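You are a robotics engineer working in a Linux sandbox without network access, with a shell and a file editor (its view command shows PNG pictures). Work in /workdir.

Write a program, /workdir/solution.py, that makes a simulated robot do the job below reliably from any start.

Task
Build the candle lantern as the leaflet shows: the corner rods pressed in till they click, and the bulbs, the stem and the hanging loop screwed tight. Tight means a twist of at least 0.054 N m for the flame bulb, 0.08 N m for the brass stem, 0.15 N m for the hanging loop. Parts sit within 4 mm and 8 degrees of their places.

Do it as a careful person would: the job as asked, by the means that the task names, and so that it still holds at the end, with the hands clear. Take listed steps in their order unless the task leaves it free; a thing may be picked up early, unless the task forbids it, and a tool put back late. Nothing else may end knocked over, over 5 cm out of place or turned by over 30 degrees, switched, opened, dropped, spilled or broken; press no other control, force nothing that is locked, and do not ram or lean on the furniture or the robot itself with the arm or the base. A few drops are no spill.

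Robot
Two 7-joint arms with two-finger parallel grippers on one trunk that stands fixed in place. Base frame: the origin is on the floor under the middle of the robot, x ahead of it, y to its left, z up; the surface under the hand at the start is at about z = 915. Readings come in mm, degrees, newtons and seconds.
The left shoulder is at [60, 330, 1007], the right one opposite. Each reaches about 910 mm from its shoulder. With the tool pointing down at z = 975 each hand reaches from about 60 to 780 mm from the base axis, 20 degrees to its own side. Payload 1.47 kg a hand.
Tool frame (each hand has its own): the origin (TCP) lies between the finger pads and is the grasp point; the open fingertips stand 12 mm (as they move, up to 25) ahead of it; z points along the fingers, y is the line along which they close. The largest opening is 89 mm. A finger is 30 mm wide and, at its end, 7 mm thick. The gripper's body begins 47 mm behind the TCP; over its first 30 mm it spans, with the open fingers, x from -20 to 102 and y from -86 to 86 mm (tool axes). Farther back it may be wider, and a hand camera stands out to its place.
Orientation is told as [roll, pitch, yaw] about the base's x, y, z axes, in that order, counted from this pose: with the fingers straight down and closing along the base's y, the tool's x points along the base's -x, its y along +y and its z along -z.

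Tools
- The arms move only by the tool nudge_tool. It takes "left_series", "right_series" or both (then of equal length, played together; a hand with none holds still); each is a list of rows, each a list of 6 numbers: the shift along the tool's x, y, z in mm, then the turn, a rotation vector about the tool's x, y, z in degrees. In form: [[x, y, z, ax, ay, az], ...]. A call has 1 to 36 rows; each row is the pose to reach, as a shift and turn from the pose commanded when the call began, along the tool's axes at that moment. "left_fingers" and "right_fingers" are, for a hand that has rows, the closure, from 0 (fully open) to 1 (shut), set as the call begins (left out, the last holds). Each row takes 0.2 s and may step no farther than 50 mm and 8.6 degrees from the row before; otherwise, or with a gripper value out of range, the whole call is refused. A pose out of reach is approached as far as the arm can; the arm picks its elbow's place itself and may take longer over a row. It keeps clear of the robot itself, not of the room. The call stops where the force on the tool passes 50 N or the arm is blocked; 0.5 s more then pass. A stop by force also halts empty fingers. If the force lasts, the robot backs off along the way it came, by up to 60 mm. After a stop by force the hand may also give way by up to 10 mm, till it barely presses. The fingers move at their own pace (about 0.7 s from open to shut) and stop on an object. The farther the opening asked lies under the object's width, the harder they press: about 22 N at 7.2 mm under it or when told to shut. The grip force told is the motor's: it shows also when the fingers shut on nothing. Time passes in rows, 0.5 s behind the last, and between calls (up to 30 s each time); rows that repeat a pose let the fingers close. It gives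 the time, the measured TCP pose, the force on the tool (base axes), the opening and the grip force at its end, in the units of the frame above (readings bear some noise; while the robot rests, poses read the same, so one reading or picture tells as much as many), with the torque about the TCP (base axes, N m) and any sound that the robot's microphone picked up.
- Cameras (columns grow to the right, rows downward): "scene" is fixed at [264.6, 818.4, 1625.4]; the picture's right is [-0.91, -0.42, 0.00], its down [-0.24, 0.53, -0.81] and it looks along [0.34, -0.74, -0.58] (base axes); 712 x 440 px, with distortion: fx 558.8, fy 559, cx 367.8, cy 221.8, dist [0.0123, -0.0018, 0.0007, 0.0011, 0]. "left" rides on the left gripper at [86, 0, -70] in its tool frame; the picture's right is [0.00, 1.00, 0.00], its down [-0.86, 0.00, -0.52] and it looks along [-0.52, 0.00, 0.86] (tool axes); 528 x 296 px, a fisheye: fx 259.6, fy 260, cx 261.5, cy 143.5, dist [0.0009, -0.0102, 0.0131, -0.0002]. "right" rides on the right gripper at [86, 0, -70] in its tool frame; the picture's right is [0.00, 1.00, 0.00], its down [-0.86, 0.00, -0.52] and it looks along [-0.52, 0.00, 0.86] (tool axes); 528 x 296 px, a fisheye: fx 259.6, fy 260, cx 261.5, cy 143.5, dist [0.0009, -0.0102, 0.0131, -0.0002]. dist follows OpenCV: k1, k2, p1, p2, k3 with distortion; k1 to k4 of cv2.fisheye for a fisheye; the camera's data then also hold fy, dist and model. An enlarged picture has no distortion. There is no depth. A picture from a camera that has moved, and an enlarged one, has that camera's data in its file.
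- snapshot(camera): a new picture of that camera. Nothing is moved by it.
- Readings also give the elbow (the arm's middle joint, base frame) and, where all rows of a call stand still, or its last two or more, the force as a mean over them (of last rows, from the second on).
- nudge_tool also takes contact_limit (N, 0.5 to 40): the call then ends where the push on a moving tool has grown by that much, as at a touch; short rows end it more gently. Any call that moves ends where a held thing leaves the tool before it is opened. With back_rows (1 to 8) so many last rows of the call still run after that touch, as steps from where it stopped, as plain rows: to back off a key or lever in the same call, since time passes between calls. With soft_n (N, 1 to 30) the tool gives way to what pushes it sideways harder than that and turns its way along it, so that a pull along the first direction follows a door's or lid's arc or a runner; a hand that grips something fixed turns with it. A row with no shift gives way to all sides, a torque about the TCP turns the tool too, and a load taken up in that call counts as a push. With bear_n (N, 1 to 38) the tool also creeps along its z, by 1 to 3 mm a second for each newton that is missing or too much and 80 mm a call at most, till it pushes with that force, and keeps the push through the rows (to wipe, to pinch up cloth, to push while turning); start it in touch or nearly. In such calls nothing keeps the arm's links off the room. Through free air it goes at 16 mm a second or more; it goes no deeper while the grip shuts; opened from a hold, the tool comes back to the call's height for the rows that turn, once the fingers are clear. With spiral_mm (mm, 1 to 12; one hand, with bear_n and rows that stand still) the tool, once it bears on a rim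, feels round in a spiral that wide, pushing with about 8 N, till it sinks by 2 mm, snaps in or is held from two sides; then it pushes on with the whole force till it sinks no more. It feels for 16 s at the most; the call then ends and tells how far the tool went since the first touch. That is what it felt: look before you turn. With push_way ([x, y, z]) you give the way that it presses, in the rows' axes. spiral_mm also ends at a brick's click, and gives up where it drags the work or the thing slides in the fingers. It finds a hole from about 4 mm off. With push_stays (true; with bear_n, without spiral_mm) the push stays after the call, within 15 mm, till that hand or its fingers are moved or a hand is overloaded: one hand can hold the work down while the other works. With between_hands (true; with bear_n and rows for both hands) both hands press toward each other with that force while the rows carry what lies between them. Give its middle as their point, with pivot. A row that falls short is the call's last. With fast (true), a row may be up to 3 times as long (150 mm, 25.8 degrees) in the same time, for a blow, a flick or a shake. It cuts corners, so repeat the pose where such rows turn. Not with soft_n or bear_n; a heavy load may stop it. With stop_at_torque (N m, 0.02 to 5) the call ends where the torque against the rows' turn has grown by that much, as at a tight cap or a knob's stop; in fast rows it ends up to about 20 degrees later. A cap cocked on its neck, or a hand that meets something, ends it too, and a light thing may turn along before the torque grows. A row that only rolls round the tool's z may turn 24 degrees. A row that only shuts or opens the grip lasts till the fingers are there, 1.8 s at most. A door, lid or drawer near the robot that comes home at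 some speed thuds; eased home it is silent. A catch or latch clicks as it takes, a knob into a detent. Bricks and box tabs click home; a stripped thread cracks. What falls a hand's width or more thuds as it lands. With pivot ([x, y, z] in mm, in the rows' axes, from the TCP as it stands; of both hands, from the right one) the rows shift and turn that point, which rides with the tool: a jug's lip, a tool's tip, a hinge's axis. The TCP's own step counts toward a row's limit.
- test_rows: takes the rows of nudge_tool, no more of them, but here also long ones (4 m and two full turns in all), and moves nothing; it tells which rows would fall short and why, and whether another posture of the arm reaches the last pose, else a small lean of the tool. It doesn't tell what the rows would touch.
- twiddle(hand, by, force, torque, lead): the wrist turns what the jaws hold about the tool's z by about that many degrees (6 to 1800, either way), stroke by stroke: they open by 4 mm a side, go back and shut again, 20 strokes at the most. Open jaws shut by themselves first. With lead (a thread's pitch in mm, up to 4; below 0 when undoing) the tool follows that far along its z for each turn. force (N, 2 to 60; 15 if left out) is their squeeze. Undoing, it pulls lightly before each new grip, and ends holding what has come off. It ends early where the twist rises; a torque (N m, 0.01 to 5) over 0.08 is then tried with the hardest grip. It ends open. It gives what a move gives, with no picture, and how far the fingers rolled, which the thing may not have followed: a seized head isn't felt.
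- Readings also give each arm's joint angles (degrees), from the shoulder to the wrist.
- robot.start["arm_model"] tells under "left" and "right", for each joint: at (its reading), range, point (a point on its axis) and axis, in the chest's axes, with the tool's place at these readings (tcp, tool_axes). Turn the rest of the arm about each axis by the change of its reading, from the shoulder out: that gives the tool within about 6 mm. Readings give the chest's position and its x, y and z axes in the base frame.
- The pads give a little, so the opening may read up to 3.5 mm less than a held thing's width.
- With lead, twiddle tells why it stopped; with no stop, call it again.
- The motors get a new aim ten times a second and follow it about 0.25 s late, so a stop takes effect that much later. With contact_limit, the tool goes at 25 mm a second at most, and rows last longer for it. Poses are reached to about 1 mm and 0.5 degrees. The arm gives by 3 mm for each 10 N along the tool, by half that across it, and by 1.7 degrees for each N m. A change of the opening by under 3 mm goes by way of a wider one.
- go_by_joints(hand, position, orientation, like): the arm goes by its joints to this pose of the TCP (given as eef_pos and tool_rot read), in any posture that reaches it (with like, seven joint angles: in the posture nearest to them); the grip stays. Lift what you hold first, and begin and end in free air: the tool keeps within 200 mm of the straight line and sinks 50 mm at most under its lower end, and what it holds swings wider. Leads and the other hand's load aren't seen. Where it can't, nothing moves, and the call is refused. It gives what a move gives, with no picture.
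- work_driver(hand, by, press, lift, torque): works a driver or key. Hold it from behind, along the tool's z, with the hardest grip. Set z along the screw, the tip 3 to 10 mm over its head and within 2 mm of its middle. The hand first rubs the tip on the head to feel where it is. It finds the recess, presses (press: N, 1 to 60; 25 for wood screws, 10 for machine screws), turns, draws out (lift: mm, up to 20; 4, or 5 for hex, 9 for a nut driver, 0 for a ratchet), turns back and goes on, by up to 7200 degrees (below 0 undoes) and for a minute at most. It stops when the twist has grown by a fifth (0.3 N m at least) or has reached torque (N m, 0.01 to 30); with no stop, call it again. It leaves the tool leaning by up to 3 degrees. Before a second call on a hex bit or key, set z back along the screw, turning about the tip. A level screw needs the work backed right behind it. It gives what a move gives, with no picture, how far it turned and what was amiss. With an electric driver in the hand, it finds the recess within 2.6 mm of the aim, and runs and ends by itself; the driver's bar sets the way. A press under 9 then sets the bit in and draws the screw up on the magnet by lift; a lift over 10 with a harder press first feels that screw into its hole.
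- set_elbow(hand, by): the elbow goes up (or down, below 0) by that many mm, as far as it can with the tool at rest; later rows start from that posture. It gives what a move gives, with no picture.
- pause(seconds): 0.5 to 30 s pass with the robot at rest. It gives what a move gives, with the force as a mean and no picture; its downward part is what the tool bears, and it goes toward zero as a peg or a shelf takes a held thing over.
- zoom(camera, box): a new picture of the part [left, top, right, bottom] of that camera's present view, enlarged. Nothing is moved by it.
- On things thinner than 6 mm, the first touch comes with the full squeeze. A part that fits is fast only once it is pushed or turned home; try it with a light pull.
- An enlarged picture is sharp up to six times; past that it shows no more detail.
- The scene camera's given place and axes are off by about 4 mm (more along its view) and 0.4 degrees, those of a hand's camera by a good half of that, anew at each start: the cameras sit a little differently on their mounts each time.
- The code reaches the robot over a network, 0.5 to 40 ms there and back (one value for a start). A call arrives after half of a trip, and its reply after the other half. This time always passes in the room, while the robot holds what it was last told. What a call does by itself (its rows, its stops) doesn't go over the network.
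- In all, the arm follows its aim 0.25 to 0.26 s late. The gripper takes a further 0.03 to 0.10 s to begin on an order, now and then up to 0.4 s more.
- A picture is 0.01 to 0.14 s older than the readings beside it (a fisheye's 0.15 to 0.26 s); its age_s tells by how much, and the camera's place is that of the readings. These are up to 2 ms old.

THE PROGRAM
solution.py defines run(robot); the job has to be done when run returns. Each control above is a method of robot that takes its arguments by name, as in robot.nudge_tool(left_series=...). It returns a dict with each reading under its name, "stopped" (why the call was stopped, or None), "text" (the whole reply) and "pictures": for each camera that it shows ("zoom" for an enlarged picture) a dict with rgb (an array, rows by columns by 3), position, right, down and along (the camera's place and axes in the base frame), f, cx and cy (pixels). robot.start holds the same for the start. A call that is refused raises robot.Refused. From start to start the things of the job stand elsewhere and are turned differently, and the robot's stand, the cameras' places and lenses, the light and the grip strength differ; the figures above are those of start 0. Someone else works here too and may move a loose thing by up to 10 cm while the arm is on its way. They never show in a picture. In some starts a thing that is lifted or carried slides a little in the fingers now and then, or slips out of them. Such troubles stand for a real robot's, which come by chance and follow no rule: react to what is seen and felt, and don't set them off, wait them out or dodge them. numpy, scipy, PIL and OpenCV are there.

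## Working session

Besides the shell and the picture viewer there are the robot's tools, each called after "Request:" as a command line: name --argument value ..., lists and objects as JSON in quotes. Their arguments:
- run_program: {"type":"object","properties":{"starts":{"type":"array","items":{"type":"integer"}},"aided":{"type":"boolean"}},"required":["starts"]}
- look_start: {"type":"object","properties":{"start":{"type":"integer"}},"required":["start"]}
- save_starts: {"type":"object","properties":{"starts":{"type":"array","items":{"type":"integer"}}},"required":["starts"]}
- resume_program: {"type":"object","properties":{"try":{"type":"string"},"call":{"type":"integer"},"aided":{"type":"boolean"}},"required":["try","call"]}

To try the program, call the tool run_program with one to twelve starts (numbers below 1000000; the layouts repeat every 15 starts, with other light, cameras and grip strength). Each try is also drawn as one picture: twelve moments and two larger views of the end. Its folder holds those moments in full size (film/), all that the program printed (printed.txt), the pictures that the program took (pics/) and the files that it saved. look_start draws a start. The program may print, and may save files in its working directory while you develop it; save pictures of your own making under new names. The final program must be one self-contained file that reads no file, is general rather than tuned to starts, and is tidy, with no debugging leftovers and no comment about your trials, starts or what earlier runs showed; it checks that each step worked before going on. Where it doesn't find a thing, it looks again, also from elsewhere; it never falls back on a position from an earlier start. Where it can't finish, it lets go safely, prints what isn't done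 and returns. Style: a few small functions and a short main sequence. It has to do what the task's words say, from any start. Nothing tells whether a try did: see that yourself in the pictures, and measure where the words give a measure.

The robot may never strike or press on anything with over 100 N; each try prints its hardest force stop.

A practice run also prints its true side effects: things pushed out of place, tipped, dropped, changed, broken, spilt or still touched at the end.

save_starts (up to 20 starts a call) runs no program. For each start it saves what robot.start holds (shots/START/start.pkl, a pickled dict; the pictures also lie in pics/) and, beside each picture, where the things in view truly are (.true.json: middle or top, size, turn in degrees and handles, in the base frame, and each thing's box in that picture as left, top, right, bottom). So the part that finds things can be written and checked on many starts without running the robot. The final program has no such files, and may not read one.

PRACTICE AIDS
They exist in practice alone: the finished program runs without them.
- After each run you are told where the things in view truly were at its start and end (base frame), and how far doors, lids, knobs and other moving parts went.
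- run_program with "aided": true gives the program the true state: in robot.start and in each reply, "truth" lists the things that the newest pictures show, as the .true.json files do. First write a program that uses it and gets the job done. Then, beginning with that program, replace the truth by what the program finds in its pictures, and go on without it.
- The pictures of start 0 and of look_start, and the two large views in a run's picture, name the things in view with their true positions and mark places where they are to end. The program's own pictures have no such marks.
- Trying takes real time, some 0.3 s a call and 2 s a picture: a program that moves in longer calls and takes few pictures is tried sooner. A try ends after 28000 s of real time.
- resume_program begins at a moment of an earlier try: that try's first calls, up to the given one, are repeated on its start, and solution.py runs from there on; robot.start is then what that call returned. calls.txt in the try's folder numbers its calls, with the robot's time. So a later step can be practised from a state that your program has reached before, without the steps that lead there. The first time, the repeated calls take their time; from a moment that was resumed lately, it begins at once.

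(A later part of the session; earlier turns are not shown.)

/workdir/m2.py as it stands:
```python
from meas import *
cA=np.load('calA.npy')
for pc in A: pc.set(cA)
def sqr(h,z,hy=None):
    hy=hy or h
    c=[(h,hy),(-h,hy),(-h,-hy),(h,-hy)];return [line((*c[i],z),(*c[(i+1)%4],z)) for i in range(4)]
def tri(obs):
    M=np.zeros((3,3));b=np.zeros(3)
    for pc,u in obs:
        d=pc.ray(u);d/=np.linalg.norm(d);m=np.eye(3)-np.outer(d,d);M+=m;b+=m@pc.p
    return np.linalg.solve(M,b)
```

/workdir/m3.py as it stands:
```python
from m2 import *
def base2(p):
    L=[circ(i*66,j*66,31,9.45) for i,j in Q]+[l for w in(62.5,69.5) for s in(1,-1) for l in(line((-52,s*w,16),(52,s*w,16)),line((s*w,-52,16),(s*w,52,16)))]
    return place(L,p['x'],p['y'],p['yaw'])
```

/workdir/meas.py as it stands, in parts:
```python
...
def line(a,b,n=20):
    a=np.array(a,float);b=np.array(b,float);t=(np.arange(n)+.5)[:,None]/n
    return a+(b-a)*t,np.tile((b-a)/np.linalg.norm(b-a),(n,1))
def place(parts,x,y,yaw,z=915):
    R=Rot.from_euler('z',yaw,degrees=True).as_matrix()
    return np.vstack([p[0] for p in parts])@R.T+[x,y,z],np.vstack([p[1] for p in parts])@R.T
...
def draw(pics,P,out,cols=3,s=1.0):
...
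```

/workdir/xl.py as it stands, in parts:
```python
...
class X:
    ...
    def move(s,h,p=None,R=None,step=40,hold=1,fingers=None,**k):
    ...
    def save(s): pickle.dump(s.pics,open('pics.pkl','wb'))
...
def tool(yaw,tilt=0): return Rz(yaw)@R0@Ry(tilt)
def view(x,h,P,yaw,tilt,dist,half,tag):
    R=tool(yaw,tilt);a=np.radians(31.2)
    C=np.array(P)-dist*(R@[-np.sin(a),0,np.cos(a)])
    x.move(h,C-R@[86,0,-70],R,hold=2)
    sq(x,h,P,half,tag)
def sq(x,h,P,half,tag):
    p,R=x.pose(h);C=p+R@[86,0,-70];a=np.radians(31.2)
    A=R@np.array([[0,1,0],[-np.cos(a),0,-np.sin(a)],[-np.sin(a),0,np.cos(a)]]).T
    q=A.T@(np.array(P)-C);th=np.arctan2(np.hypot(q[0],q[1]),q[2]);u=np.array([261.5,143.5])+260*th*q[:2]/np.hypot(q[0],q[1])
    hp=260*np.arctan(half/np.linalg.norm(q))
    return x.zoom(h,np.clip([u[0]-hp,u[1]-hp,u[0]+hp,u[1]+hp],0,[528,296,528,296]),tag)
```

View /workdir/v/a.png

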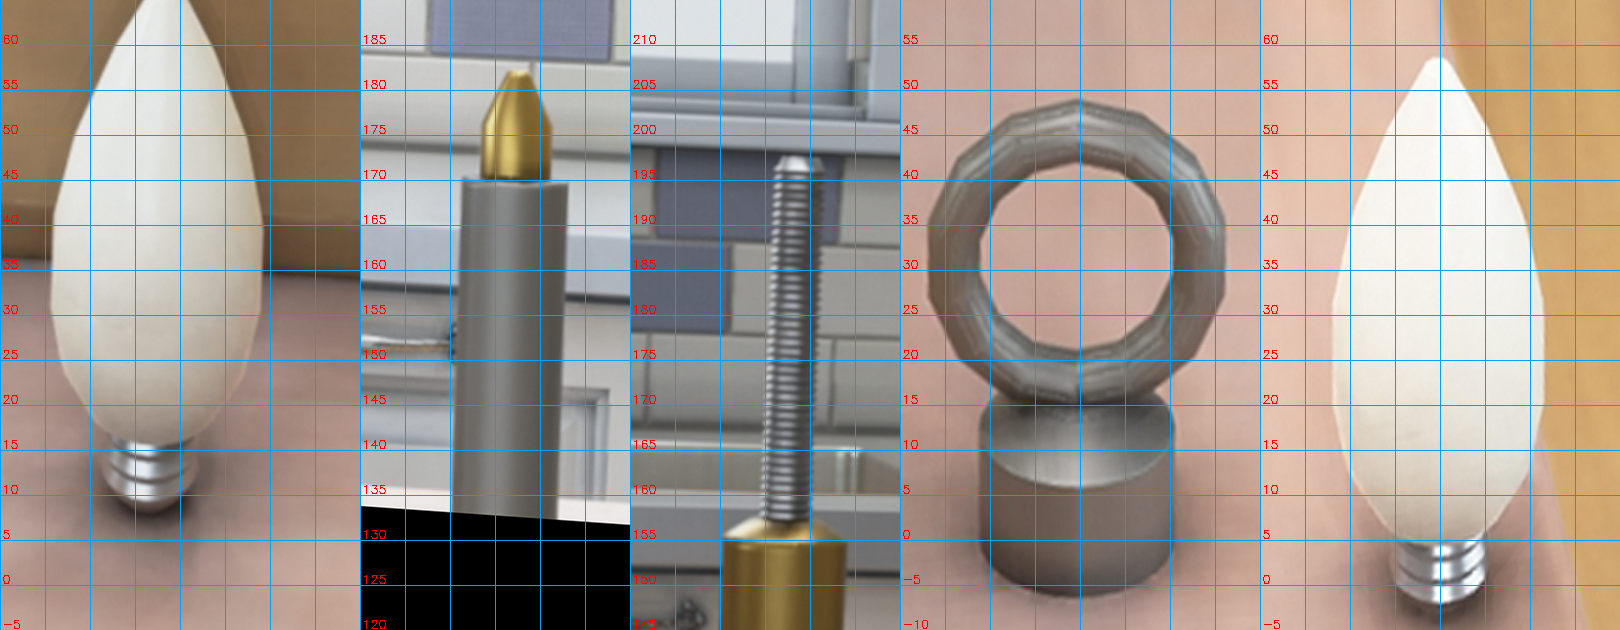

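```bash
cd /workdir && python3 - <<'E'
from m3 import *
S=[B[i] for i in(0,3,4,5,7,1)]
P=base2(dict(x=542,y=40,yaw=-89))[0]
draw(S,P,'v/a.png')
for s in S:print(s.name,s.d)
E
```

```text
runs/005_start6/pics/003_zoom.png {'position': [372.0, 40.6, 1216.5], 'right': [0.0001, 1.0, 0.0018], 'down': [0.8559, -0.0009, 0.5172], 'along': [0.5172, 0.0015, -0.8559], 'f': 723.6, 'cx': 263.8, 'cy': 263.8, 'age_s': 0.161}
runs/005_start6/pics/011_zoom.png {'position': [601.8, 20.0, 1259.2], 'right': [-0.3411, -0.94, -0.0017], 'down': [-0.9219, 0.3341, 0.1965], 'along': [-0.1842, 0.0686, -0.9805], 'f': 721.6, 'cx': 263.8, 'cy': 270.4, 'age_s': 0.184}
runs/005_start6/pics/013_zoom.png {'position': [542.7, -130.3, 1217.4], 'right': [-1.0, 0.0027, -0.0023], 'down': [0.0012, 0.8554, 0.5179], 'along': [0.0032, 0.5179, -0.8554], 'f': 723.6, 'cx': 263.8, 'cy': 262.2, 'age_s': 0.173}
runs/005_start6/pics/016_zoom.png {'position': [569.9, 63.8, 1263.7], 'right': [0.645, -0.7643, -0.0041], 'down': [-0.7598, -0.6418, 0.1046], 'along': [-0.0826, -0.0644, -0.9945], 'f': 728.0, 'cx': 262.2, 'cy': 265.5, 'age_s': 0.163}
runs/005_start6/pics/021_zoom.png {'position': [226.8, 41.5, 1148.0], 'right': [0.0058, 1.0, 0.005], 'down': [0.5582, -0.0074, 0.8297], 'along': [0.8297, -0.002, -0.5582], 'f': 849.6, 'cx': 262.1, 'cy': 265.5, 'age_s': 0.159}
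runs/005_start6/pics/006_zoom.png {'position': [423.7, 141.3, 1217.1], 'right': [0.6401, 0.7683, 0.0026], 'down': [0.6567, -0.5489, 0.5172], 'along': [0.3988, -0.3293, -0.8558], 'f': 696.5, 'cx': 267.1, 'cy': 297.2, 'age_s': 0.184}
```

View /workdir/v/a.png

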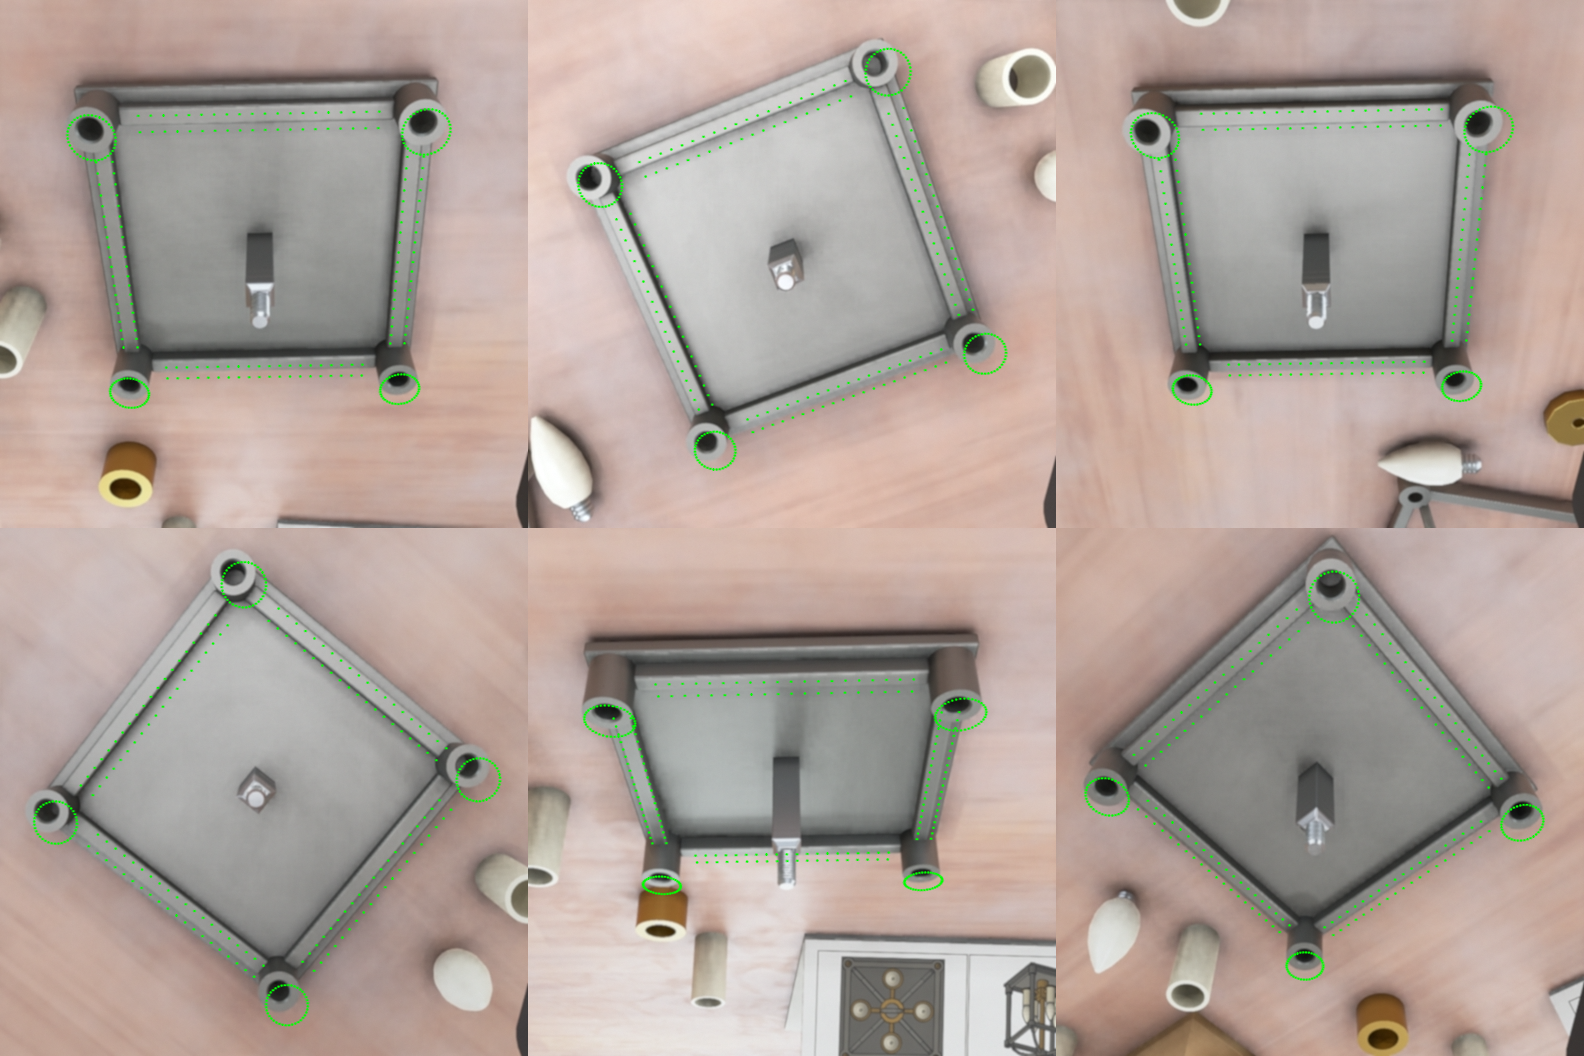

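```bash
mkdir -p /workdir/src && cd /workdir && cat > src/a_head.py <<'E'
"""Builds the candle lantern of the leaflet with two arms. Lengths are in mm, angles in degrees, poses 4 x 4 matrices."""
import itertools

import cv2
import numpy as np
from scipy import ndimage
from scipy.optimize import least_squares
from scipy.spatial.transform import Rotation

inv, norm = np.linalg.inv, np.linalg.norm
UP = np.array([0.0, 0.0, 1.0])
TABLE = 915.0


# ---------------------------------------------------------------- poses

def frame(origin=(0, 0, 0), turn=(0, 0, 0)):
    """The pose with this origin and this rotation vector."""
    pose = np.eye(4)
    pose[:3, :3] = Rotation.from_rotvec(turn, degrees=True).as_matrix()
    pose[:3, 3] = origin
    return pose


def shift(x=0.0, y=0.0, z=0.0):
    return frame((x, y, z))


def spin(x=0.0, y=0.0, z=0.0):
    return frame(turn=(x, y, z))


def twist(pose):
    """The six numbers of a pose: its origin and its rotation vector."""
    return np.r_[pose[:3, 3], Rotation.from_matrix(pose[:3, :3]).as_rotvec(degrees=True)]


def carry(pose, points):
    return np.asarray(points, float) @ pose[:3, :3].T + pose[:3, 3]


def unit(vectors):
    return vectors / np.maximum(norm(vectors, axis=-1, keepdims=True), 1e-9)


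def bearing(vector):
    return np.degrees(np.arctan2(vector[1], vector[0]))


def wrap(angle, period=360.0):
    return (angle + period / 2) % period - period / 2


def lean(pose):
    """The angle between a pose's z and the vertical."""
    return np.degrees(np.arccos(np.clip(pose[2, 2], -1, 1)))


def moved(pose, step, pivot):
    """The pose after a shift and a turn (six numbers, base axes) about a point."""
    return frame(pivot + step[:3], step[3:]) @ shift(*-pivot) @ pose
E
cat > src/b_shapes.py <<'E'


# ---------------------------------------------------------------- shapes

PALE, GREY, YELLOW = range(3)


class Solid:
    """A closed (radius, height) profile swept round z: as a circle, or as a rectangle with these half sides."""
    GRAIN = 4

    def __init__(self, profile, colour, place=np.eye(4), sides=None):
        self.profile, self.colour, self.place, self.sides = np.array(profile, float), colour, place, sides
        angles = np.radians(np.arange(0, 360, 10))
        ring = np.array([(1, 1), (-1, 1), (-1, -1), (1, -1)]) * sides if sides else np.c_[np.cos(angles), np.sin(angles)]
        radius, height = self.profile.T
        corner = np.dstack([radius[:, None, None] * ring, np.repeat(height[:, None], len(ring), 1)])
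        corner = carry(place, corner)
        above, beside = np.roll(corner, -1, 0), np.roll(corner, -1, 1)
        across = np.c_[np.roll(ring, -1, 0) - ring, np.zeros(len(ring))] @ place[:3, :3].T
        normal = unit(np.cross(across, above - corner))
        real = np.maximum(radius, np.roll(radius, -1)) > 0
        self.edges = np.concatenate([np.stack([corner, beside, normal, np.roll(normal, 1, 0)], 2)[radius > 0],
                                     np.stack([corner, above, normal, np.roll(normal, 1, 1)], 2)[real]]).reshape(-1, 4, 3)
        self.faces = np.stack([corner, beside, above, np.roll(above, -1, 1), normal], 2)[real].reshape(-1, 5, 3)
        self.floor = height.min()
        section = np.zeros((int(np.ptp(height) * self.GRAIN) + 5, int(radius.max() * self.GRAIN) + 3), np.uint8)
        cv2.fillPoly(section, [np.rint((self.profile - (0, self.floor)) * self.GRAIN + (0, 2)).astype(np.int32)], 1)
        self.section = cv2.erode(section, np.ones((5, 5), np.uint8)) > 0

    def at(self, pose):
        return Solid(self.profile, self.colour, pose @ self.place, self.sides)

    def holds(self, points):
        x, y, z = np.moveaxis(carry(inv(self.place), points), -1, 0)
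        radius = np.maximum(abs(x) / self.sides[0], abs(y) / self.sides[1]) if self.sides else np.sqrt(x * x + y * y)
        rows, columns = self.section.shape
        return self.section[np.clip((z - self.floor) * self.GRAIN + 2.5, 0, rows - 1).astype(int),
                            np.minimum(radius * self.GRAIN + 0.5, columns - 1).astype(int)]


class Shape:
    """A thing made of solids. It looks the same after a turn of `period` about its z (0: after any turn)."""

    def __init__(self, name, solids, period=0):
        self.name, self.solids, self.period = name, solids, period
        self.edges = np.concatenate([solid.edges for solid in solids])
        self.sharp = (self.edges[:, 2] * self.edges[:, 3]).sum(1) < 0.75
        self.low, self.high = self.edges[:, 0].min(0), self.edges[:, 0].max(0)
        self.middle, self.radius = (self.low + self.high) / 2, norm(self.high - self.low) / 2
        faces = np.concatenate([solid.faces for solid in solids])
        area = norm(np.cross(faces[:, 3] - faces[:, 0], faces[:, 2] - faces[:, 1]), axis=1) / 2
        count = int(np.clip(area.sum() / 25, 150, 1500))
        pick = np.searchsorted(np.cumsum(area), (np.arange(count) + 0.5) * area.sum() / count)
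        u, v = (np.arange(count)[:, None] * (0.7549, 0.5698) % 1).T[..., None]
        a, b, c, d, self.normals = faces[pick].transpose(1, 0, 2)
        self.skin = (a * (1 - u) + b * u) * (1 - v) + (c * (1 - u) + d * u) * v
        self.colours = np.concatenate([[solid.colour] * len(solid.faces) for solid in solids])[pick]

    def hides(self, points, eye):
        """Which points (own frame) this shape hides from the eye."""
        rays = unit(eye - points)
        with np.errstate(divide="ignore", invalid="ignore"):
            walls = np.array([(self.low - points) / rays, (self.high - points) / rays])
        near, far = np.maximum(np.nanmax(walls.min(0), 1), 0.8), np.nanmin(walls.max(0), 1)
        hidden, meets = np.zeros(len(points), bool), far > near
        if meets.any():
            steps = np.linspace(0, 1, int(np.clip((far - near)[meets].max() / 1.5, 4, 48)))
            depth = near[meets, None] + (far - near)[meets, None] * steps
            samples = points[meets, None] + rays[meets, None] * depth[..., None]
            hidden[meets] = np.any([solid.holds(samples).any(1) for solid in self.solids], 0)
        return hidden

    def outline(self, pose, eye, count):
        """Points on the edges that the eye sees, with the edges' directions (base frame)."""
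        eye = carry(inv(pose), eye)
        start, end, left, right = self.edges.transpose(1, 0, 2)
        sight = unit(eye - start)
        front = np.array([(left * sight).sum(1) > 0, (right * sight).sum(1) > 0])
        shown = (front[0] != front[1]) | (self.sharp & front.any(0))
        start, along = start[shown], (end - start)[shown]
        lengths = norm(np.cross(along, sight[shown]), axis=1) + 1e-6
        marks = (np.arange(count) + 0.5) * lengths.sum() / count
        pick = np.searchsorted(np.cumsum(lengths), marks)
        points = start[pick] + along[pick] * (1 - (np.cumsum(lengths)[pick] - marks) / lengths[pick])[:, None]
        seen = ~self.hides(points, eye)
        return carry(pose, points[seen]), unit(along[pick][seen]) @ pose[:3, :3].T

    def face(self, pose, eye, count):
        """Points on the surface that the eye sees, with their colour classes."""
        eye = carry(inv(pose), eye)
        pick = np.flatnonzero((self.normals * unit(eye - self.skin)).sum(1) > 0.4)
        pick = pick[::max(1, len(pick) // count)]
        pick = pick[~self.hides(self.skin[pick], eye)]
        return carry(pose, self.skin[pick]), self.colours[pick]


def tube(outer, bottom, top, inner=0.0):
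    return [(inner, bottom), (outer, bottom), (outer, top), (inner, top)]


def turned(*outline):
    return [(0, outline[0][1]), *outline, (0, outline[-1][1])]


def block(low, high, colour=GREY, place=np.eye(4)):
    middle, half = np.add(low, high) / 2, np.subtract(high, low) / 2
    size = half[:2].min()
    return Solid(tube(size, low[2], high[2]), colour, place @ shift(*middle[:2]), tuple(half[:2] / size))


def wire(start, end, radius, colour):
    along = np.subtract(end, start, dtype=float)
    turn = unit(np.cross(UP, along)) * np.degrees(np.arccos(unit(along)[2]))
    return Solid(tube(radius, 0, norm(along)), colour, frame(start, turn))


def fourfold(*solids):
    return [solid.at(spin(z=90 * k)) for k in range(4) for solid in solids]


SQUARE = (1, 1)
CORNERS = [spin(z=90 * k) @ shift(66, 66) for k in range(4)]
SOCKETS = [spin(z=90 * k) @ shift(46) for k in range(4)]
ROD_HOLES = [shift(0, 100 - 50 * k, 8) for k in range(5)]
BULB_HOLES = [shift(0, 75 - 50 * k, 6) for k in range(4)]
ARCH = [(9, 9, 50), (28, 28, 46), (46, 46, 36), (57, 57, 23), (59, 59, 12)]

BASE = Shape("base", [
    Solid(tube(76, 3, 9), GREY, sides=SQUARE), Solid(tube(69.5, 8, 16, 62.5), GREY, sides=SQUARE),
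    Solid(turned((6, 8), (6, 52), (4, 56)), GREY, sides=SQUARE), Solid(turned((4, 55), (4, 69.5), (3, 71)), GREY),
    *fourfold(Solid(tube(9.45, 8, 31, 5.3), GREY, CORNERS[0]))], 90)
SPACER = Shape("spacer", [Solid(tube(14.95, 0, 22, 9.1), YELLOW)])
CROSS = Shape("cross", [
    Solid(tube(12.8, 0, 29, 6.4), YELLOW, sides=SQUARE),
    *fourfold(Solid(tube(14.6, 14, 16), YELLOW, SOCKETS[0]), Solid(tube(7.9, 15, 60, 5.7), GREY, SOCKETS[0]),
              wire((12, 0, 12), (34, 0, 6), 2.7, YELLOW))], 90)
SLEEVE = Shape("sleeve", [Solid(tube(10.95, 0, 44, 8.5), PALE)])
BULB = Shape("bulb", [
    Solid(turned((3.6, 0), (5.2, 2), (5.2, 12)), GREY),
    Solid(turned((7, 11), (10.3, 17), (11.8, 24), (11.8, 31), (10, 40), (6.5, 49), (1, 58)), PALE)])
ROD = Shape("rod", [
    Solid(turned((1.2, 0), (4, 6), (4, 14)), YELLOW), Solid(tube(5.9, 13, 151), GREY),
    Solid(turned((3.9, 150), (3.9, 157), (1.1, 163)), YELLOW)])
STEM = Shape("stem", [Solid(turned((7, 0), (7, 149), (3.5, 151)), YELLOW), Solid(turned((2.9, 150), (2.9, 190), (1.8, 192)), GREY)])
TOP = Shape("top frame", [
    Solid(tube(69.5, 2, 11, 62.5), GREY, sides=SQUARE), Solid(tube(13.95, 41, 60, 3.65), GREY),
    *fourfold(Solid(tube(9.45, 0, 14, 4.45), GREY, CORNERS[0]), *[wire(a, b, 3, GREY) for a, b in zip(ARCH, ARCH[1:])])], 90)
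ROSETTE = Shape("rosette", [Solid(tube(17.4, 0, 8, 3.6), YELLOW)])
LOOP = Shape("loop", [
    Solid(turned((11, 0), (11, 13), (5, 16)), GREY),
    Solid([(13.7 + 3 * np.cos(a), 3 * np.sin(a)) for a in np.radians(np.arange(0, 360, 30))], GREY, frame((0, 0, 31), (90, 0, 0)))], 180)
ROD_RACK = Shape("rod rack", [block((-30, -130, 0), (30, 130, 36), YELLOW)], 180)
BULB_RACK = Shape("bulb rack", [block((-28, -100, 0), (28, 100, 20), YELLOW)], 180)
E
cat > src/c_vision.py <<'E'


# ---------------------------------------------------------------- seeing

def softstep(value, width):
    return np.clip(0.5 + value / width, 0, 1)


class Picture:
    """An enlarged picture. `blockers` are the (shape, pose) pairs that stand in its view."""

    def __init__(self, data, correction=np.eye(4), blockers=()):
        self.given = np.eye(4)
        self.given[:3, :3] = Rotation.from_matrix(np.array([data["right"], data["down"], data["along"]]).T).as_matrix()
        self.given[:3, 3] = data["position"]
        self.pose, self.blockers = self.given @ correction, list(blockers)
        self.focal, self.centre = data["f"], np.array([data["cx"], data["cy"]]) - 0.3
        self.image = cv2.GaussianBlur(np.asarray(data["rgb"], np.float32), (0, 0), 0.9)
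        self.cache = {}

    @property
    def eye(self):
        return self.pose[:3, 3]

    def project(self, points):
        local = (points - self.eye) @ self.pose[:3, :3]
        return local[..., :2] / np.maximum(local[..., 2:], 1.0) * self.focal + self.centre

    def grain(self, point):
        """Millimetres per pixel at a point."""
        return max((point - self.eye) @ self.pose[:3, 2], 1.0) / self.focal

    def frames(self, pixels, margin=3):
        return ((pixels > margin) & (pixels < np.array(self.image.shape[1::-1]) - 1 - margin)).all(-1)

    def shows(self, points, others=()):
        shown = self.frames(self.project(points))
        for shape, pose in [*self.blockers, *others]:
            if shown.any():
                shown[shown] = ~shape.hides(carry(inv(pose), points[shown]), carry(inv(pose), self.eye))
        return shown

    def normals(self, points, directions):
        along = unit(self.project(points + 0.1 * directions) - self.project(points))
        return np.c_[-along[:, 1], along[:, 0]]

    def edge_maps(self, scale):
        """For eight directions, how clearly an edge runs near each pixel of the picture shrunk by `scale`."""
        if scale not in self.cache:
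            small = cv2.resize(self.image, None, fx=1 / scale, fy=1 / scale, interpolation=cv2.INTER_AREA)
            dx, dy = cv2.Scharr(small, -1, 1, 0) / 32, cv2.Scharr(small, -1, 0, 1) / 32
            slope = np.array([norm(dx * np.cos(a) + dy * np.sin(a), axis=2) for a in np.radians(np.arange(8) * 22.5)])
            slope = np.maximum(slope - np.roll(slope, 4, 0) - 1.5, 0)
            self.cache[scale] = (slope / (slope + 5)).astype(np.float32)
        return self.cache[scale]

    def colour_maps(self):
        """How pale, grey and yellow each pixel is beside the table's pinkish wood."""
        if "colours" not in self.cache:
            red, green, blue = np.log(cv2.GaussianBlur(self.image, (0, 0), 1) + 10).transpose(2, 0, 1)
            pink, gold = red - green, green - blue
            wood = (gold < 0.3) & (green > np.percentile(green, 35))
            wood &= pink >= np.percentile(pink[wood], 40)
            yellow = softstep(gold - np.median(gold[wood]) - 0.2, 0.1)
            tint, light = np.median(pink[wood]), green - np.median(green[wood])
            plain = softstep(tint - min(0.055, 0.4 * tint) - pink, 0.04)
            self.cache["colours"] = np.array([plain * softstep(light + 0.45, 0.2) * (1 - yellow),
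                                              np.maximum(plain * softstep(0.1 - light, 0.1), softstep(-0.35 - light, 0.2)) * (1 - yellow), yellow])
        return self.cache["colours"]

    def nearest_edges(self, pixels, normals, span):
        """The distance along each normal to the clearest edge within `span` pixels, and its strength."""
        steps = np.arange(-span - 2, span + 3.0)
        grid = (pixels[:, None] + normals[:, None] * steps[:, None]).astype(np.float32)
        side = np.c_[normals[:, 1], -normals[:, 0]][:, None].astype(np.float32)
        strip = sum(cv2.remap(self.image, grid + k * side, None, cv2.INTER_CUBIC, borderMode=cv2.BORDER_REPLICATE) for k in (-1.5, 0, 1.5)) / 3
        slope = norm(strip[:, 2:] - strip[:, :-2], axis=2) / 2
        before, here, after = slope[:, :-2], slope[:, 1:-1], slope[:, 2:]
        peaks = np.where((here >= before) & (here > after), here, 0)
        best = np.arange(len(pixels)), np.argmax(peaks / (peaks + 10) * np.exp(-(steps[2:-2] / (span + 1)) ** 2), 1)
        bend = np.minimum(before[best] - 2 * here[best] + after[best], -1e-6)
        return steps[2:-2][best[1]] + np.clip((before[best] - after[best]) / (2 * bend), -0.5, 0.5), peaks[best]


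def sample(maps, layers, picture, points, offsets, scale=1):
    """The mean of the maps under the points for each offset of the points, and the share of them in the picture."""
    turn = picture.pose[:3, :3].astype(np.float32)
    x, y, z = np.moveaxis((points - picture.eye).astype(np.float32) @ turn + (offsets.astype(np.float32) @ turn)[:, None], -1, 0)
    zoom = picture.focal / scale / np.maximum(z, 1)
    column, row = ((c * zoom + (middle + 0.5) / scale).astype(int) for c, middle in zip((x, y), picture.centre.astype(np.float32)))
    inside = (column > 0) & (row > 0) & (column < maps.shape[2]) & (row < maps.shape[1])
    values = maps[layers, row * inside, column * inside] * inside
    return values.sum(1) / np.maximum(inside.sum(1), 1), inside.mean(1)


def likeness(shape, pose, picture, offsets, step, by_colour=False, others=()):
    """How well the picture shows the shape at the pose plus each offset (NaN where it is out of view)."""
    scores, middle = np.full(len(offsets), np.nan), carry(pose, shape.middle)
    live = picture.frames(picture.project(middle + offsets), -40)
    weight = np.ones(len(offsets))
    if by_colour and live.any():
        points, colours = shape.face(pose, picture.eye, 12 + int(shape.radius / 5))
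        if len(points):
            weight[live], share = sample(picture.colour_maps(), colours, picture, points, offsets[live])
            live[live] = share > 0.6
        scores[live] = 0
        live &= weight > 0.25
    if live.any():
        points, directions = shape.outline(pose, picture.eye, 70 + int(shape.radius))
        if not by_colour:
            shown = picture.shows(points, others)
            points, directions = points[shown], directions[shown]
        if len(points) > 8:
            scale = int(np.clip(0.7 * step / picture.grain(middle), 1, 8))
            layers = np.rint(bearing(picture.normals(points, directions).T) / 22.5).astype(int) % 8
            value, share = sample(picture.edge_maps(scale), layers, picture, points, offsets[live], scale)
            scores[live] = np.where(share > 0.5, value * np.minimum(0.4 + weight[live], 1), np.nan)
    return scores


def scan(shape, stances, pictures, area, step=2.5):
    """Places on the table where the pictures together show the shape in one of the stances: (score, pose), best first."""
    xs, ys = (np.arange(low, high, step) for low, high in area)
    grid = np.stack([*np.meshgrid(xs, ys, indexing="ij"), np.zeros((len(xs), len(ys)))], -1)
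    size = int(130 / step)
    best, which = np.zeros(grid.shape[:2]), np.zeros(grid.shape[:2], int)
    for number, stance in enumerate(stances):
        total, views = np.zeros_like(best), np.zeros_like(best)
        for picture in pictures:
            scores = np.empty_like(best)
            for i, j in itertools.product(range(0, len(xs), size), range(0, len(ys), size)):
                cell = grid[i:i + size, j:j + size]
                centre = cell.mean((0, 1))
                scores[i:i + size, j:j + size] = likeness(shape, shift(*centre[:2], TABLE) @ stance, picture,
                                                          (cell - centre).reshape(-1, 3), step, True).reshape(cell.shape[:2])
            seen = np.isfinite(scores) & picture.shows((grid + (0, 0, TABLE + 20)).reshape(-1, 3)).reshape(best.shape)
            scores = np.nan_to_num(scores)
            total += seen * (0.15 * scores + 0.85 * ndimage.maximum_filter(scores, 2 * int(5 / step) + 1))
            views += seen
        total /= views + 0.2
        which[total > best] = number
        best = np.maximum(best, total)
    peaks = np.argwhere((best == ndimage.maximum_filter(best, int(20 / step) | 1)) & (best > 0.15))
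    found = [(best[i, j], shift(xs[i], ys[j], TABLE) @ stances[which[i, j]]) for i, j in peaks]
    return sorted(found, key=lambda item: -item[0])


def snap(shape, poses, picture, axes, reach, step, others=()):
    """Of the poses, shifted along the two axes within `reach`, the one that the picture shows best."""
    marks = np.arange(-reach, reach + 0.01, step)
    offsets = np.array(list(itertools.product(marks, marks))) @ np.asarray(axes, float)
    scores = np.nan_to_num([likeness(shape, pose, picture, offsets, step, others=others) for pose in poses])
    number, best = np.unravel_index(np.argmax(scores - 1e-4 * norm(offsets, axis=1)), scores.shape)
    return shift(*offsets[best]) @ poses[number]


def match(shape, pose, picture, span, others=()):
    """The shape's visible edge points, their normals in the picture, and the misses and strengths of the edges found there."""
    points, directions = shape.outline(pose, picture.eye, 250 + int(5 * shape.radius))
    shown = picture.shows(points, others)
    points, normals = points[shown], picture.normals(points[shown], directions[shown])
    if not len(points):
        return points, normals, np.zeros(0), np.zeros(0)
    pixels = int(np.clip(np.ceil(span / picture.grain(points.mean(0))), 2, 16))
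    return points, normals, *picture.nearest_edges(picture.project(points), normals, pixels)


def fit(shape, pose, pictures, freedom, axes=np.eye(3), pivot=None, others=(), spans=(2.5, 1.6, 1.0, 0.7, 0.5)):
    """Lays the shape's edges onto the pictures' edges. `freedom` is how far the pose may be off along and about the axes.
    Gives the pose and the share of the shape's edges that the pictures confirm."""
    pivot = carry(pose, shape.middle) if pivot is None else pivot
    basis = np.kron(np.eye(2), axes) * freedom
    first, state, share = pose, np.zeros(6), 0.0
    for span in spans:
        rows, misses, weights, grains = [], [], [], []
        for picture in pictures:
            points, normals, miss, strength = match(shape, pose, picture, span, others)
            slope = np.stack([((picture.project(points + 0.1 * e) - picture.project(points)) * normals).sum(1) * 10 for e in np.eye(3)], 1)
            rows.append(np.c_[slope, np.radians(np.cross(points - pivot, slope))] @ basis)
            misses.append(miss)
            weights.append(softstep(strength - 3, 3))
            grains.append(np.full(len(miss), picture.grain(pivot)))
        rows, misses, weights, grains = map(np.concatenate, (rows, misses, weights, grains))
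        if len(rows) < 20:
            return first, 0.0
        change, scatter = np.zeros(6), np.maximum(0.3 * span / grains, 0.5)
        for _ in range(6):
            trust = 0.1 * weights / (scatter ** 2 + (misses - rows @ change) ** 2)
            change = np.linalg.solve(rows.T * trust @ rows + np.eye(6), rows.T * trust @ misses - state)
        state += change
        pose = moved(first, basis @ state, pivot)
        share = np.mean(weights * (abs(misses - rows @ change) < np.maximum(0.35 / grains, 1.0)))
    return pose, share


ON_TABLE, FREE = (10, 10, 0, 0, 0, 10), (10, 10, 10, 3, 3, 10)


def turns(shape, pose, within, step):
    """The pose turned about the vertical through its middle, as far as that shows on the shape."""
    period = shape.period if lean(pose) < 30 else 360
    within = min(within, period / 2)
    return [moved(pose, np.array([0, 0, 0, 0, 0, angle]), carry(pose, shape.middle))
            for angle in (np.arange(-within, within + 0.01, step) if period else [0])]


def pin_down(shape, pose, picture, reach=10.0, others=()):
    """The exact pose of a thing that is about at this pose and at this height."""
    pose = snap(shape, turns(shape, pose, 8 + 200 / shape.radius, 150 / shape.radius), picture, np.eye(3)[:2], reach, 1.0, others)
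    return fit(shape, pose, [picture], ON_TABLE, others=others)


def solve_mount(shape, pose, pictures):
    """The error of a camera's mount, from pictures of one thing taken from several sides; also the share of edges that agree."""
    sightings = []
    for picture in pictures:
        own, share = fit(shape, pin_down(shape, pose, picture, 14.0)[0], [picture], FREE)
        points, normals, miss, strength = match(shape, own, picture, 0.5)
        clear = strength > 4
        sightings.append((picture, carry(inv(own), points[clear]), normals[clear], (picture.project(points) + normals * miss[:, None])[clear]))

    def misses(state):
        placed, result = moved(pose, state[6:], pose[:3, 3]), [state / (2, 2, 2, 0.4, 0.4, 0.4, 10, 10, 1, 0.1, 0.1, 10)]
        for picture, points, normals, pixels in sightings:
            picture.pose = picture.given @ frame(state[:3], state[3:6])
            result.append(((picture.project(carry(placed, points)) - pixels) * normals).sum(1))
        return np.concatenate(result)

    state = least_squares(misses, least_squares(misses, np.zeros(12), loss="soft_l1").x, loss="cauchy", f_scale=0.7).x
    return frame(state[:3], state[3:6]), moved(pose, state[6:], pose[:3, 3]), np.mean(abs(misses(state)) < 1.5)
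E
cat > dev.py <<'E'
import glob,json,time,pickle,sys,os
for _f in sorted(glob.glob('/workdir/src/*.py')): exec(compile(open(_f).read(),_f,'exec'))
from PIL import Image
np.set_printoptions(precision=2,suppress=True,linewidth=170)
def load(f,corr=np.eye(4)):
    d=json.load(open(f[:-4]+'.json'));d['rgb']=np.array(Image.open(f).convert('RGB'));p=Picture(d,corr);p.rgb=d['rgb'];p.name=f;return p
def zooms(run): return [load(f) for f in sorted(glob.glob(f'/workdir/runs/{run}*/pics/*zoom.png'))]
def overlay(pic,items,s=1.0,n=500,others=()):
    im=cv2.resize(getattr(pic,'rgb',pic.image.astype(np.uint8)),None,fx=s,fy=s,interpolation=cv2.INTER_CUBIC)
    for sh,po in items:
        P,_=sh.outline(po,pic.eye,n);P=P[pic.shows(P,others)]
        for u in (pic.project(P)+.5)*s-.5: cv2.circle(im,tuple((u*16).astype(int)),8,(0,255,0),-1,cv2.LINE_AA,4)
    return im
def sheet(ims,out='/workdir/v/a.png',cols=3):
    h=max(i.shape[0] for i in ims);w=max(i.shape[1] for i in ims)
    ims=[np.pad(i,((0,h-i.shape[0]),(0,w-i.shape[1]),(0,0))) for i in ims]
    while len(ims)%cols:ims.append(ims[0]*0)
    Image.fromarray(np.vstack([np.hstack(ims[i:i+cols]) for i in range(0,len(ims),cols)])).save(out)
def side(pc,o,w,h,s):
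    d=np.array(o[:2])-pc.eye[:2];d/=np.linalg.norm(d);e=np.array([d[1],-d[0],0])
    u,z=np.meshgrid(np.arange(-w*s,w*s)/s,np.arange(h[1]*s,h[0]*s,-1)/s)
    P=np.array([o[0],o[1],915])+u[...,None]*e+z[...,None]*[0,0,1]
    g=pc.project(P).astype(np.float32);im=cv2.remap(pc.rgb,g[...,0],g[...,1],cv2.INTER_CUBIC)
    st=5 if s>4 else 20
    for k in range(h[0],h[1]):
        if k%st==0: cv2.line(im,(0,int((h[1]-k)*s)),(im.shape[1],int((h[1]-k)*s)),(0,160,255),1);cv2.putText(im,str(k),(2,int((h[1]-k)*s)-2),0,.4,(255,0,0))
    for k in range(-w,w):
        if k%st==0: cv2.line(im,(int((k+w)*s),0),(int((k+w)*s),im.shape[0]),(0,160,255),1)
    return im
def ray(pc,u): return pc.pose[:3,:3]@np.append((np.asarray(u,float)-pc.centre)/pc.focal,1)
def onz(pc,u,z):
    d=ray(pc,u);return pc.eye+d*(z-pc.eye[2])/d[2]
def tri(obs):
    M=np.zeros((3,3));b=np.zeros(3)
    for pc,u in obs:
        d=unit(ray(pc,u));m=np.eye(3)-np.outer(d,d);M+=m;b+=m@pc.eye
    return np.linalg.solve(M,b)
E
cat > t.py <<'E'
from dev import *
A=zooms('004');B=zooms('005')
for Z,idx,po in[(A,(0,1,2,4,5,6,8),frame((522,114,915),(0,0,168))),(A,(0,2,5,6),frame((522,114,915),(0,0,168))),(A,(14,15,16),frame((420,412,915),(0,0,-140))),(B,(0,3,4,5,7),frame((542,40,915),(0,0,-89)))]:
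    sh=TOP if idx[0]==14 else BASE
    t=time.time();S=[Z[i] for i in idx]
    for p in S:p.pose=p.given
    c,po,q=solve_mount(sh,po,S);print(twist(c),twist(po),q,time.time()-t)
    for p in S:
        o,s=fit(sh,po,[p],ON_TABLE);print('   ',twist(o),s)
    if idx[:2]==(0,1):np.save('cA.npy',c)
np.save('cB.npy',c)
for p in B[:21]:p.pose=p.given@c
k=1/.85
print('rack corners',[tri([(B[8],np.array(a)*k),(B[11],(np.array(b)-[1344,0])*k),(B[16],(np.array(c)-[0,896])*k)]).round(1) for a,b,c in[((47,136),(1362,152),(72,1039)),((408,135),(1723,152),(406,1039))]])
print([onz(B[16],(np.array(u)-[0,896])*k,951).round(1) for u in[(400,1104),(406,1039),(72,1039),(361,1073),(304,1073),(119,1073)]])
print('tips',[tri([(B[8],np.array(a)*k),(B[11],(np.array(b)-[1344,0])*k)]).round(1) for a,b in[((66,355),(1406,368)),((148,324),(1473,337)),((379,324),(1676,337))]])
print('bulbrack',[onz(B[18],(np.array(u)-[896,896])*k,z).round(1) for z in (935,) for u in[(1025,1087),(1225,1087),(1224,1141),(1028,1141),(1051,1115),(1101,1115),(1201,1115)]])
print('table',[onz(B[18],(np.array(u)-[896,896])*k,915).round(1) for u in[(936,970),(1340,971),(950,1165)]])
s=B[25]
print('leaf',[onz(s,(np.array(u)-[569,354])/.8,915).round(1) for u in[(863,503),(740,706),(606,689)]],[onz(B[17],(np.array(u)-[448,896])*k,915).round(1) for u in[(545,990),(770,1002)]])
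print(tri([(s,(np.array((757,363))-[569,354])/.8),(B[15],(np.array((1593,809))-[1344,448])*k)]))
sheet([side(B[14],(582.3,-288.3),20,(-5,65),9),side(B[13],(652.5,-250.3),15,(120,190),9),side(B[12],(653.8,-350.3),15,(145,215),9),overlay(B[0],[(BASE,po)],1.2)],cols=4)
E
python3 t.py
```

```text
[-1.17  0.91 -0.34 -0.19  0.15  0.08] [523.23 114.35 914.94  -0.12  -0.07 168.11] 0.9049833887043189 1.506676435470581
    [523.3  114.32 914.94  -0.12  -0.07 168.07] 0.74559706
    [523.13 114.12 914.94  -0.12  -0.07 168.07] 0.8198242
    [523.32 114.48 914.94  -0.12  -0.07 168.18] 0.81951416
    [523.26 114.32 914.94  -0.12  -0.07 168.06] 0.6957747
    [523.05 114.19 914.94  -0.12  -0.07 168.08] 0.71516526
    [523.28 114.76 914.94  -0.12  -0.07 168.11] 0.7737069
    [523.19 114.34 914.94  -0.12  -0.07 168.18] 0.7992324
[ 6.33  0.31  0.69 -0.25 -1.28  2.64] [523.22 114.33 914.11  -0.25  -0.03 165.16] 0.9082426127527217 0.631403923034668
    [523.31 114.34 914.11  -0.25  -0.03 165.13] 0.7815479
    [523.32 114.32 914.11  -0.25  -0.03 165.22] 0.77402
    [523.17 114.22 914.11  -0.25  -0.03 165.14] 0.711436
    [523.04 114.61 914.11  -0.25  -0.03 165.18] 0.7428688
[-1.25 -0.31 -0.06 -0.49  0.22  0.02] [ 420.19  412.28  914.77   -0.04    0.17 -139.96] 0.8792102206736353 0.9866206645965576
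    [ 420.15  412.26  914.77   -0.04    0.16 -139.87] 0.7149771
    [ 420.22  412.32  914.77   -0.04    0.17 -139.97] 0.6656071
    [ 420.03  412.14  914.77   -0.04    0.17 -139.97] 0.5915646
[ 1.42  5.67 -1.95  0.26  0.23 -0.03] [542.36  42.03 915.41  -0.02   0.09 -88.56] 0.8908394510054262 1.0254271030426025
    [542.16  42.14 915.41  -0.02   0.09 -88.59] 0.8333654
    [542.43  41.95 915.41  -0.02   0.09 -88.56] 0.6599963
    [542.51  42.09 915.41  -0.02   0.09 -88.49] 0.8168461
    [542.29  41.99 915.41  -0.02   0.09 -88.62] 0.69277513
    [542.73  42.03 915.41  -0.02   0.09 -88.58] 0.6978236
rack corners [array([ 621.5, -379.2,  953.2]), array([ 618.7, -120.7,  954.8])]
[array([ 686.3, -117.6,  951. ]), array([ 622. , -120.3,  951. ]), array([ 622.8, -380.6,  951. ]), array([ 654.2, -153.4,  951. ]), array([ 654.3, -200.2,  951. ]), array([ 654.6, -351.6,  951. ])]
tips [array([ 651.5, -348.2, 1106.9]), array([ 654.9, -299.4, 1084.3]), array([ 652.5, -148.4, 1085. ])]
bulbrack [array([ 392.4, -317.3,  935. ]), array([ 392.2, -121.3,  935. ]), array([ 447. , -120.1,  935. ]), array([ 447.1, -317.6,  935. ]), array([ 420.4, -293.2,  935. ]), array([ 420.3, -243.6,  935. ]), array([ 420.3, -144.1,  935. ])]
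table [array([ 280.5, -403.3,  915. ]), array([280.5,  -9. , 915. ]), array([ 479.2, -409.6,  915. ])]
leaf [array([738.8,  50.5, 915. ]), array([779.2, 460.2, 915. ]), array([959.2, 454.2, 915. ])] [array([748.1,  57.8, 915. ]), array([776.4, 477. , 915. ])]
[ 883.78   36.27 1176.54]
```

View /workdir/v/a.png

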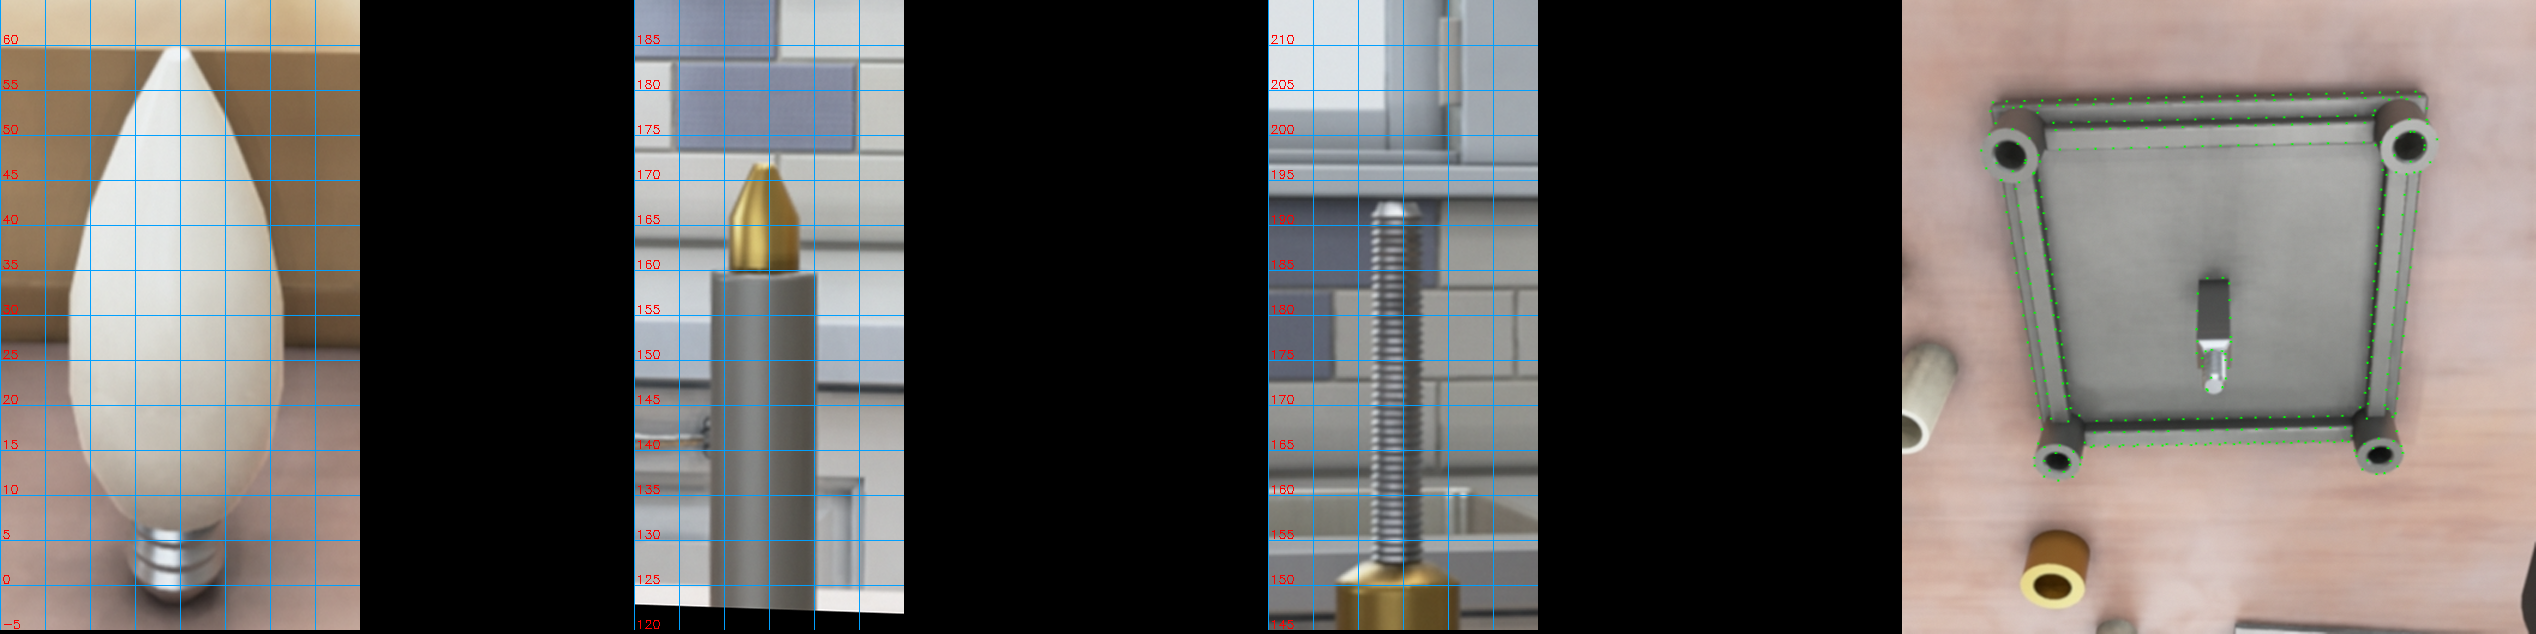

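```bash
cd /workdir && cat > solution.py <<'E'
import sys,os;sys.path.insert(0,'/workdir')
from xl import *
def run(robot):
    print('wall',time.time())
    x=X(robot)
    x.move('left',[380,330,1250])
    x.move('right',[380,-100,1150],tool(-90),hold=2)
    x.move('left',[380,330,1250],tool(90),hold=2)
    x.move('left',[380,230,1290],tool(90,-55),hold=3)
    for f in (0,0.4,0.65,0.85,1):
        x.move('right',fingers=f,hold=6)
        sq(x,'left',[380,-100,1200],110,'front')
        x.zoom('right',[170,110,354,296],'own')
    sq(x,'left',[380,-100,1300],220,'front')
    x.move('right',[380,-100,1150],tool(-180),hold=3,fingers=0.65)
    sq(x,'left',[380,-100,1200],110,'side')
    sq(x,'left',[380,-100,1300],220,'side')
    x.save()
    print('wall',time.time())
E
```

```text
(no output)
```

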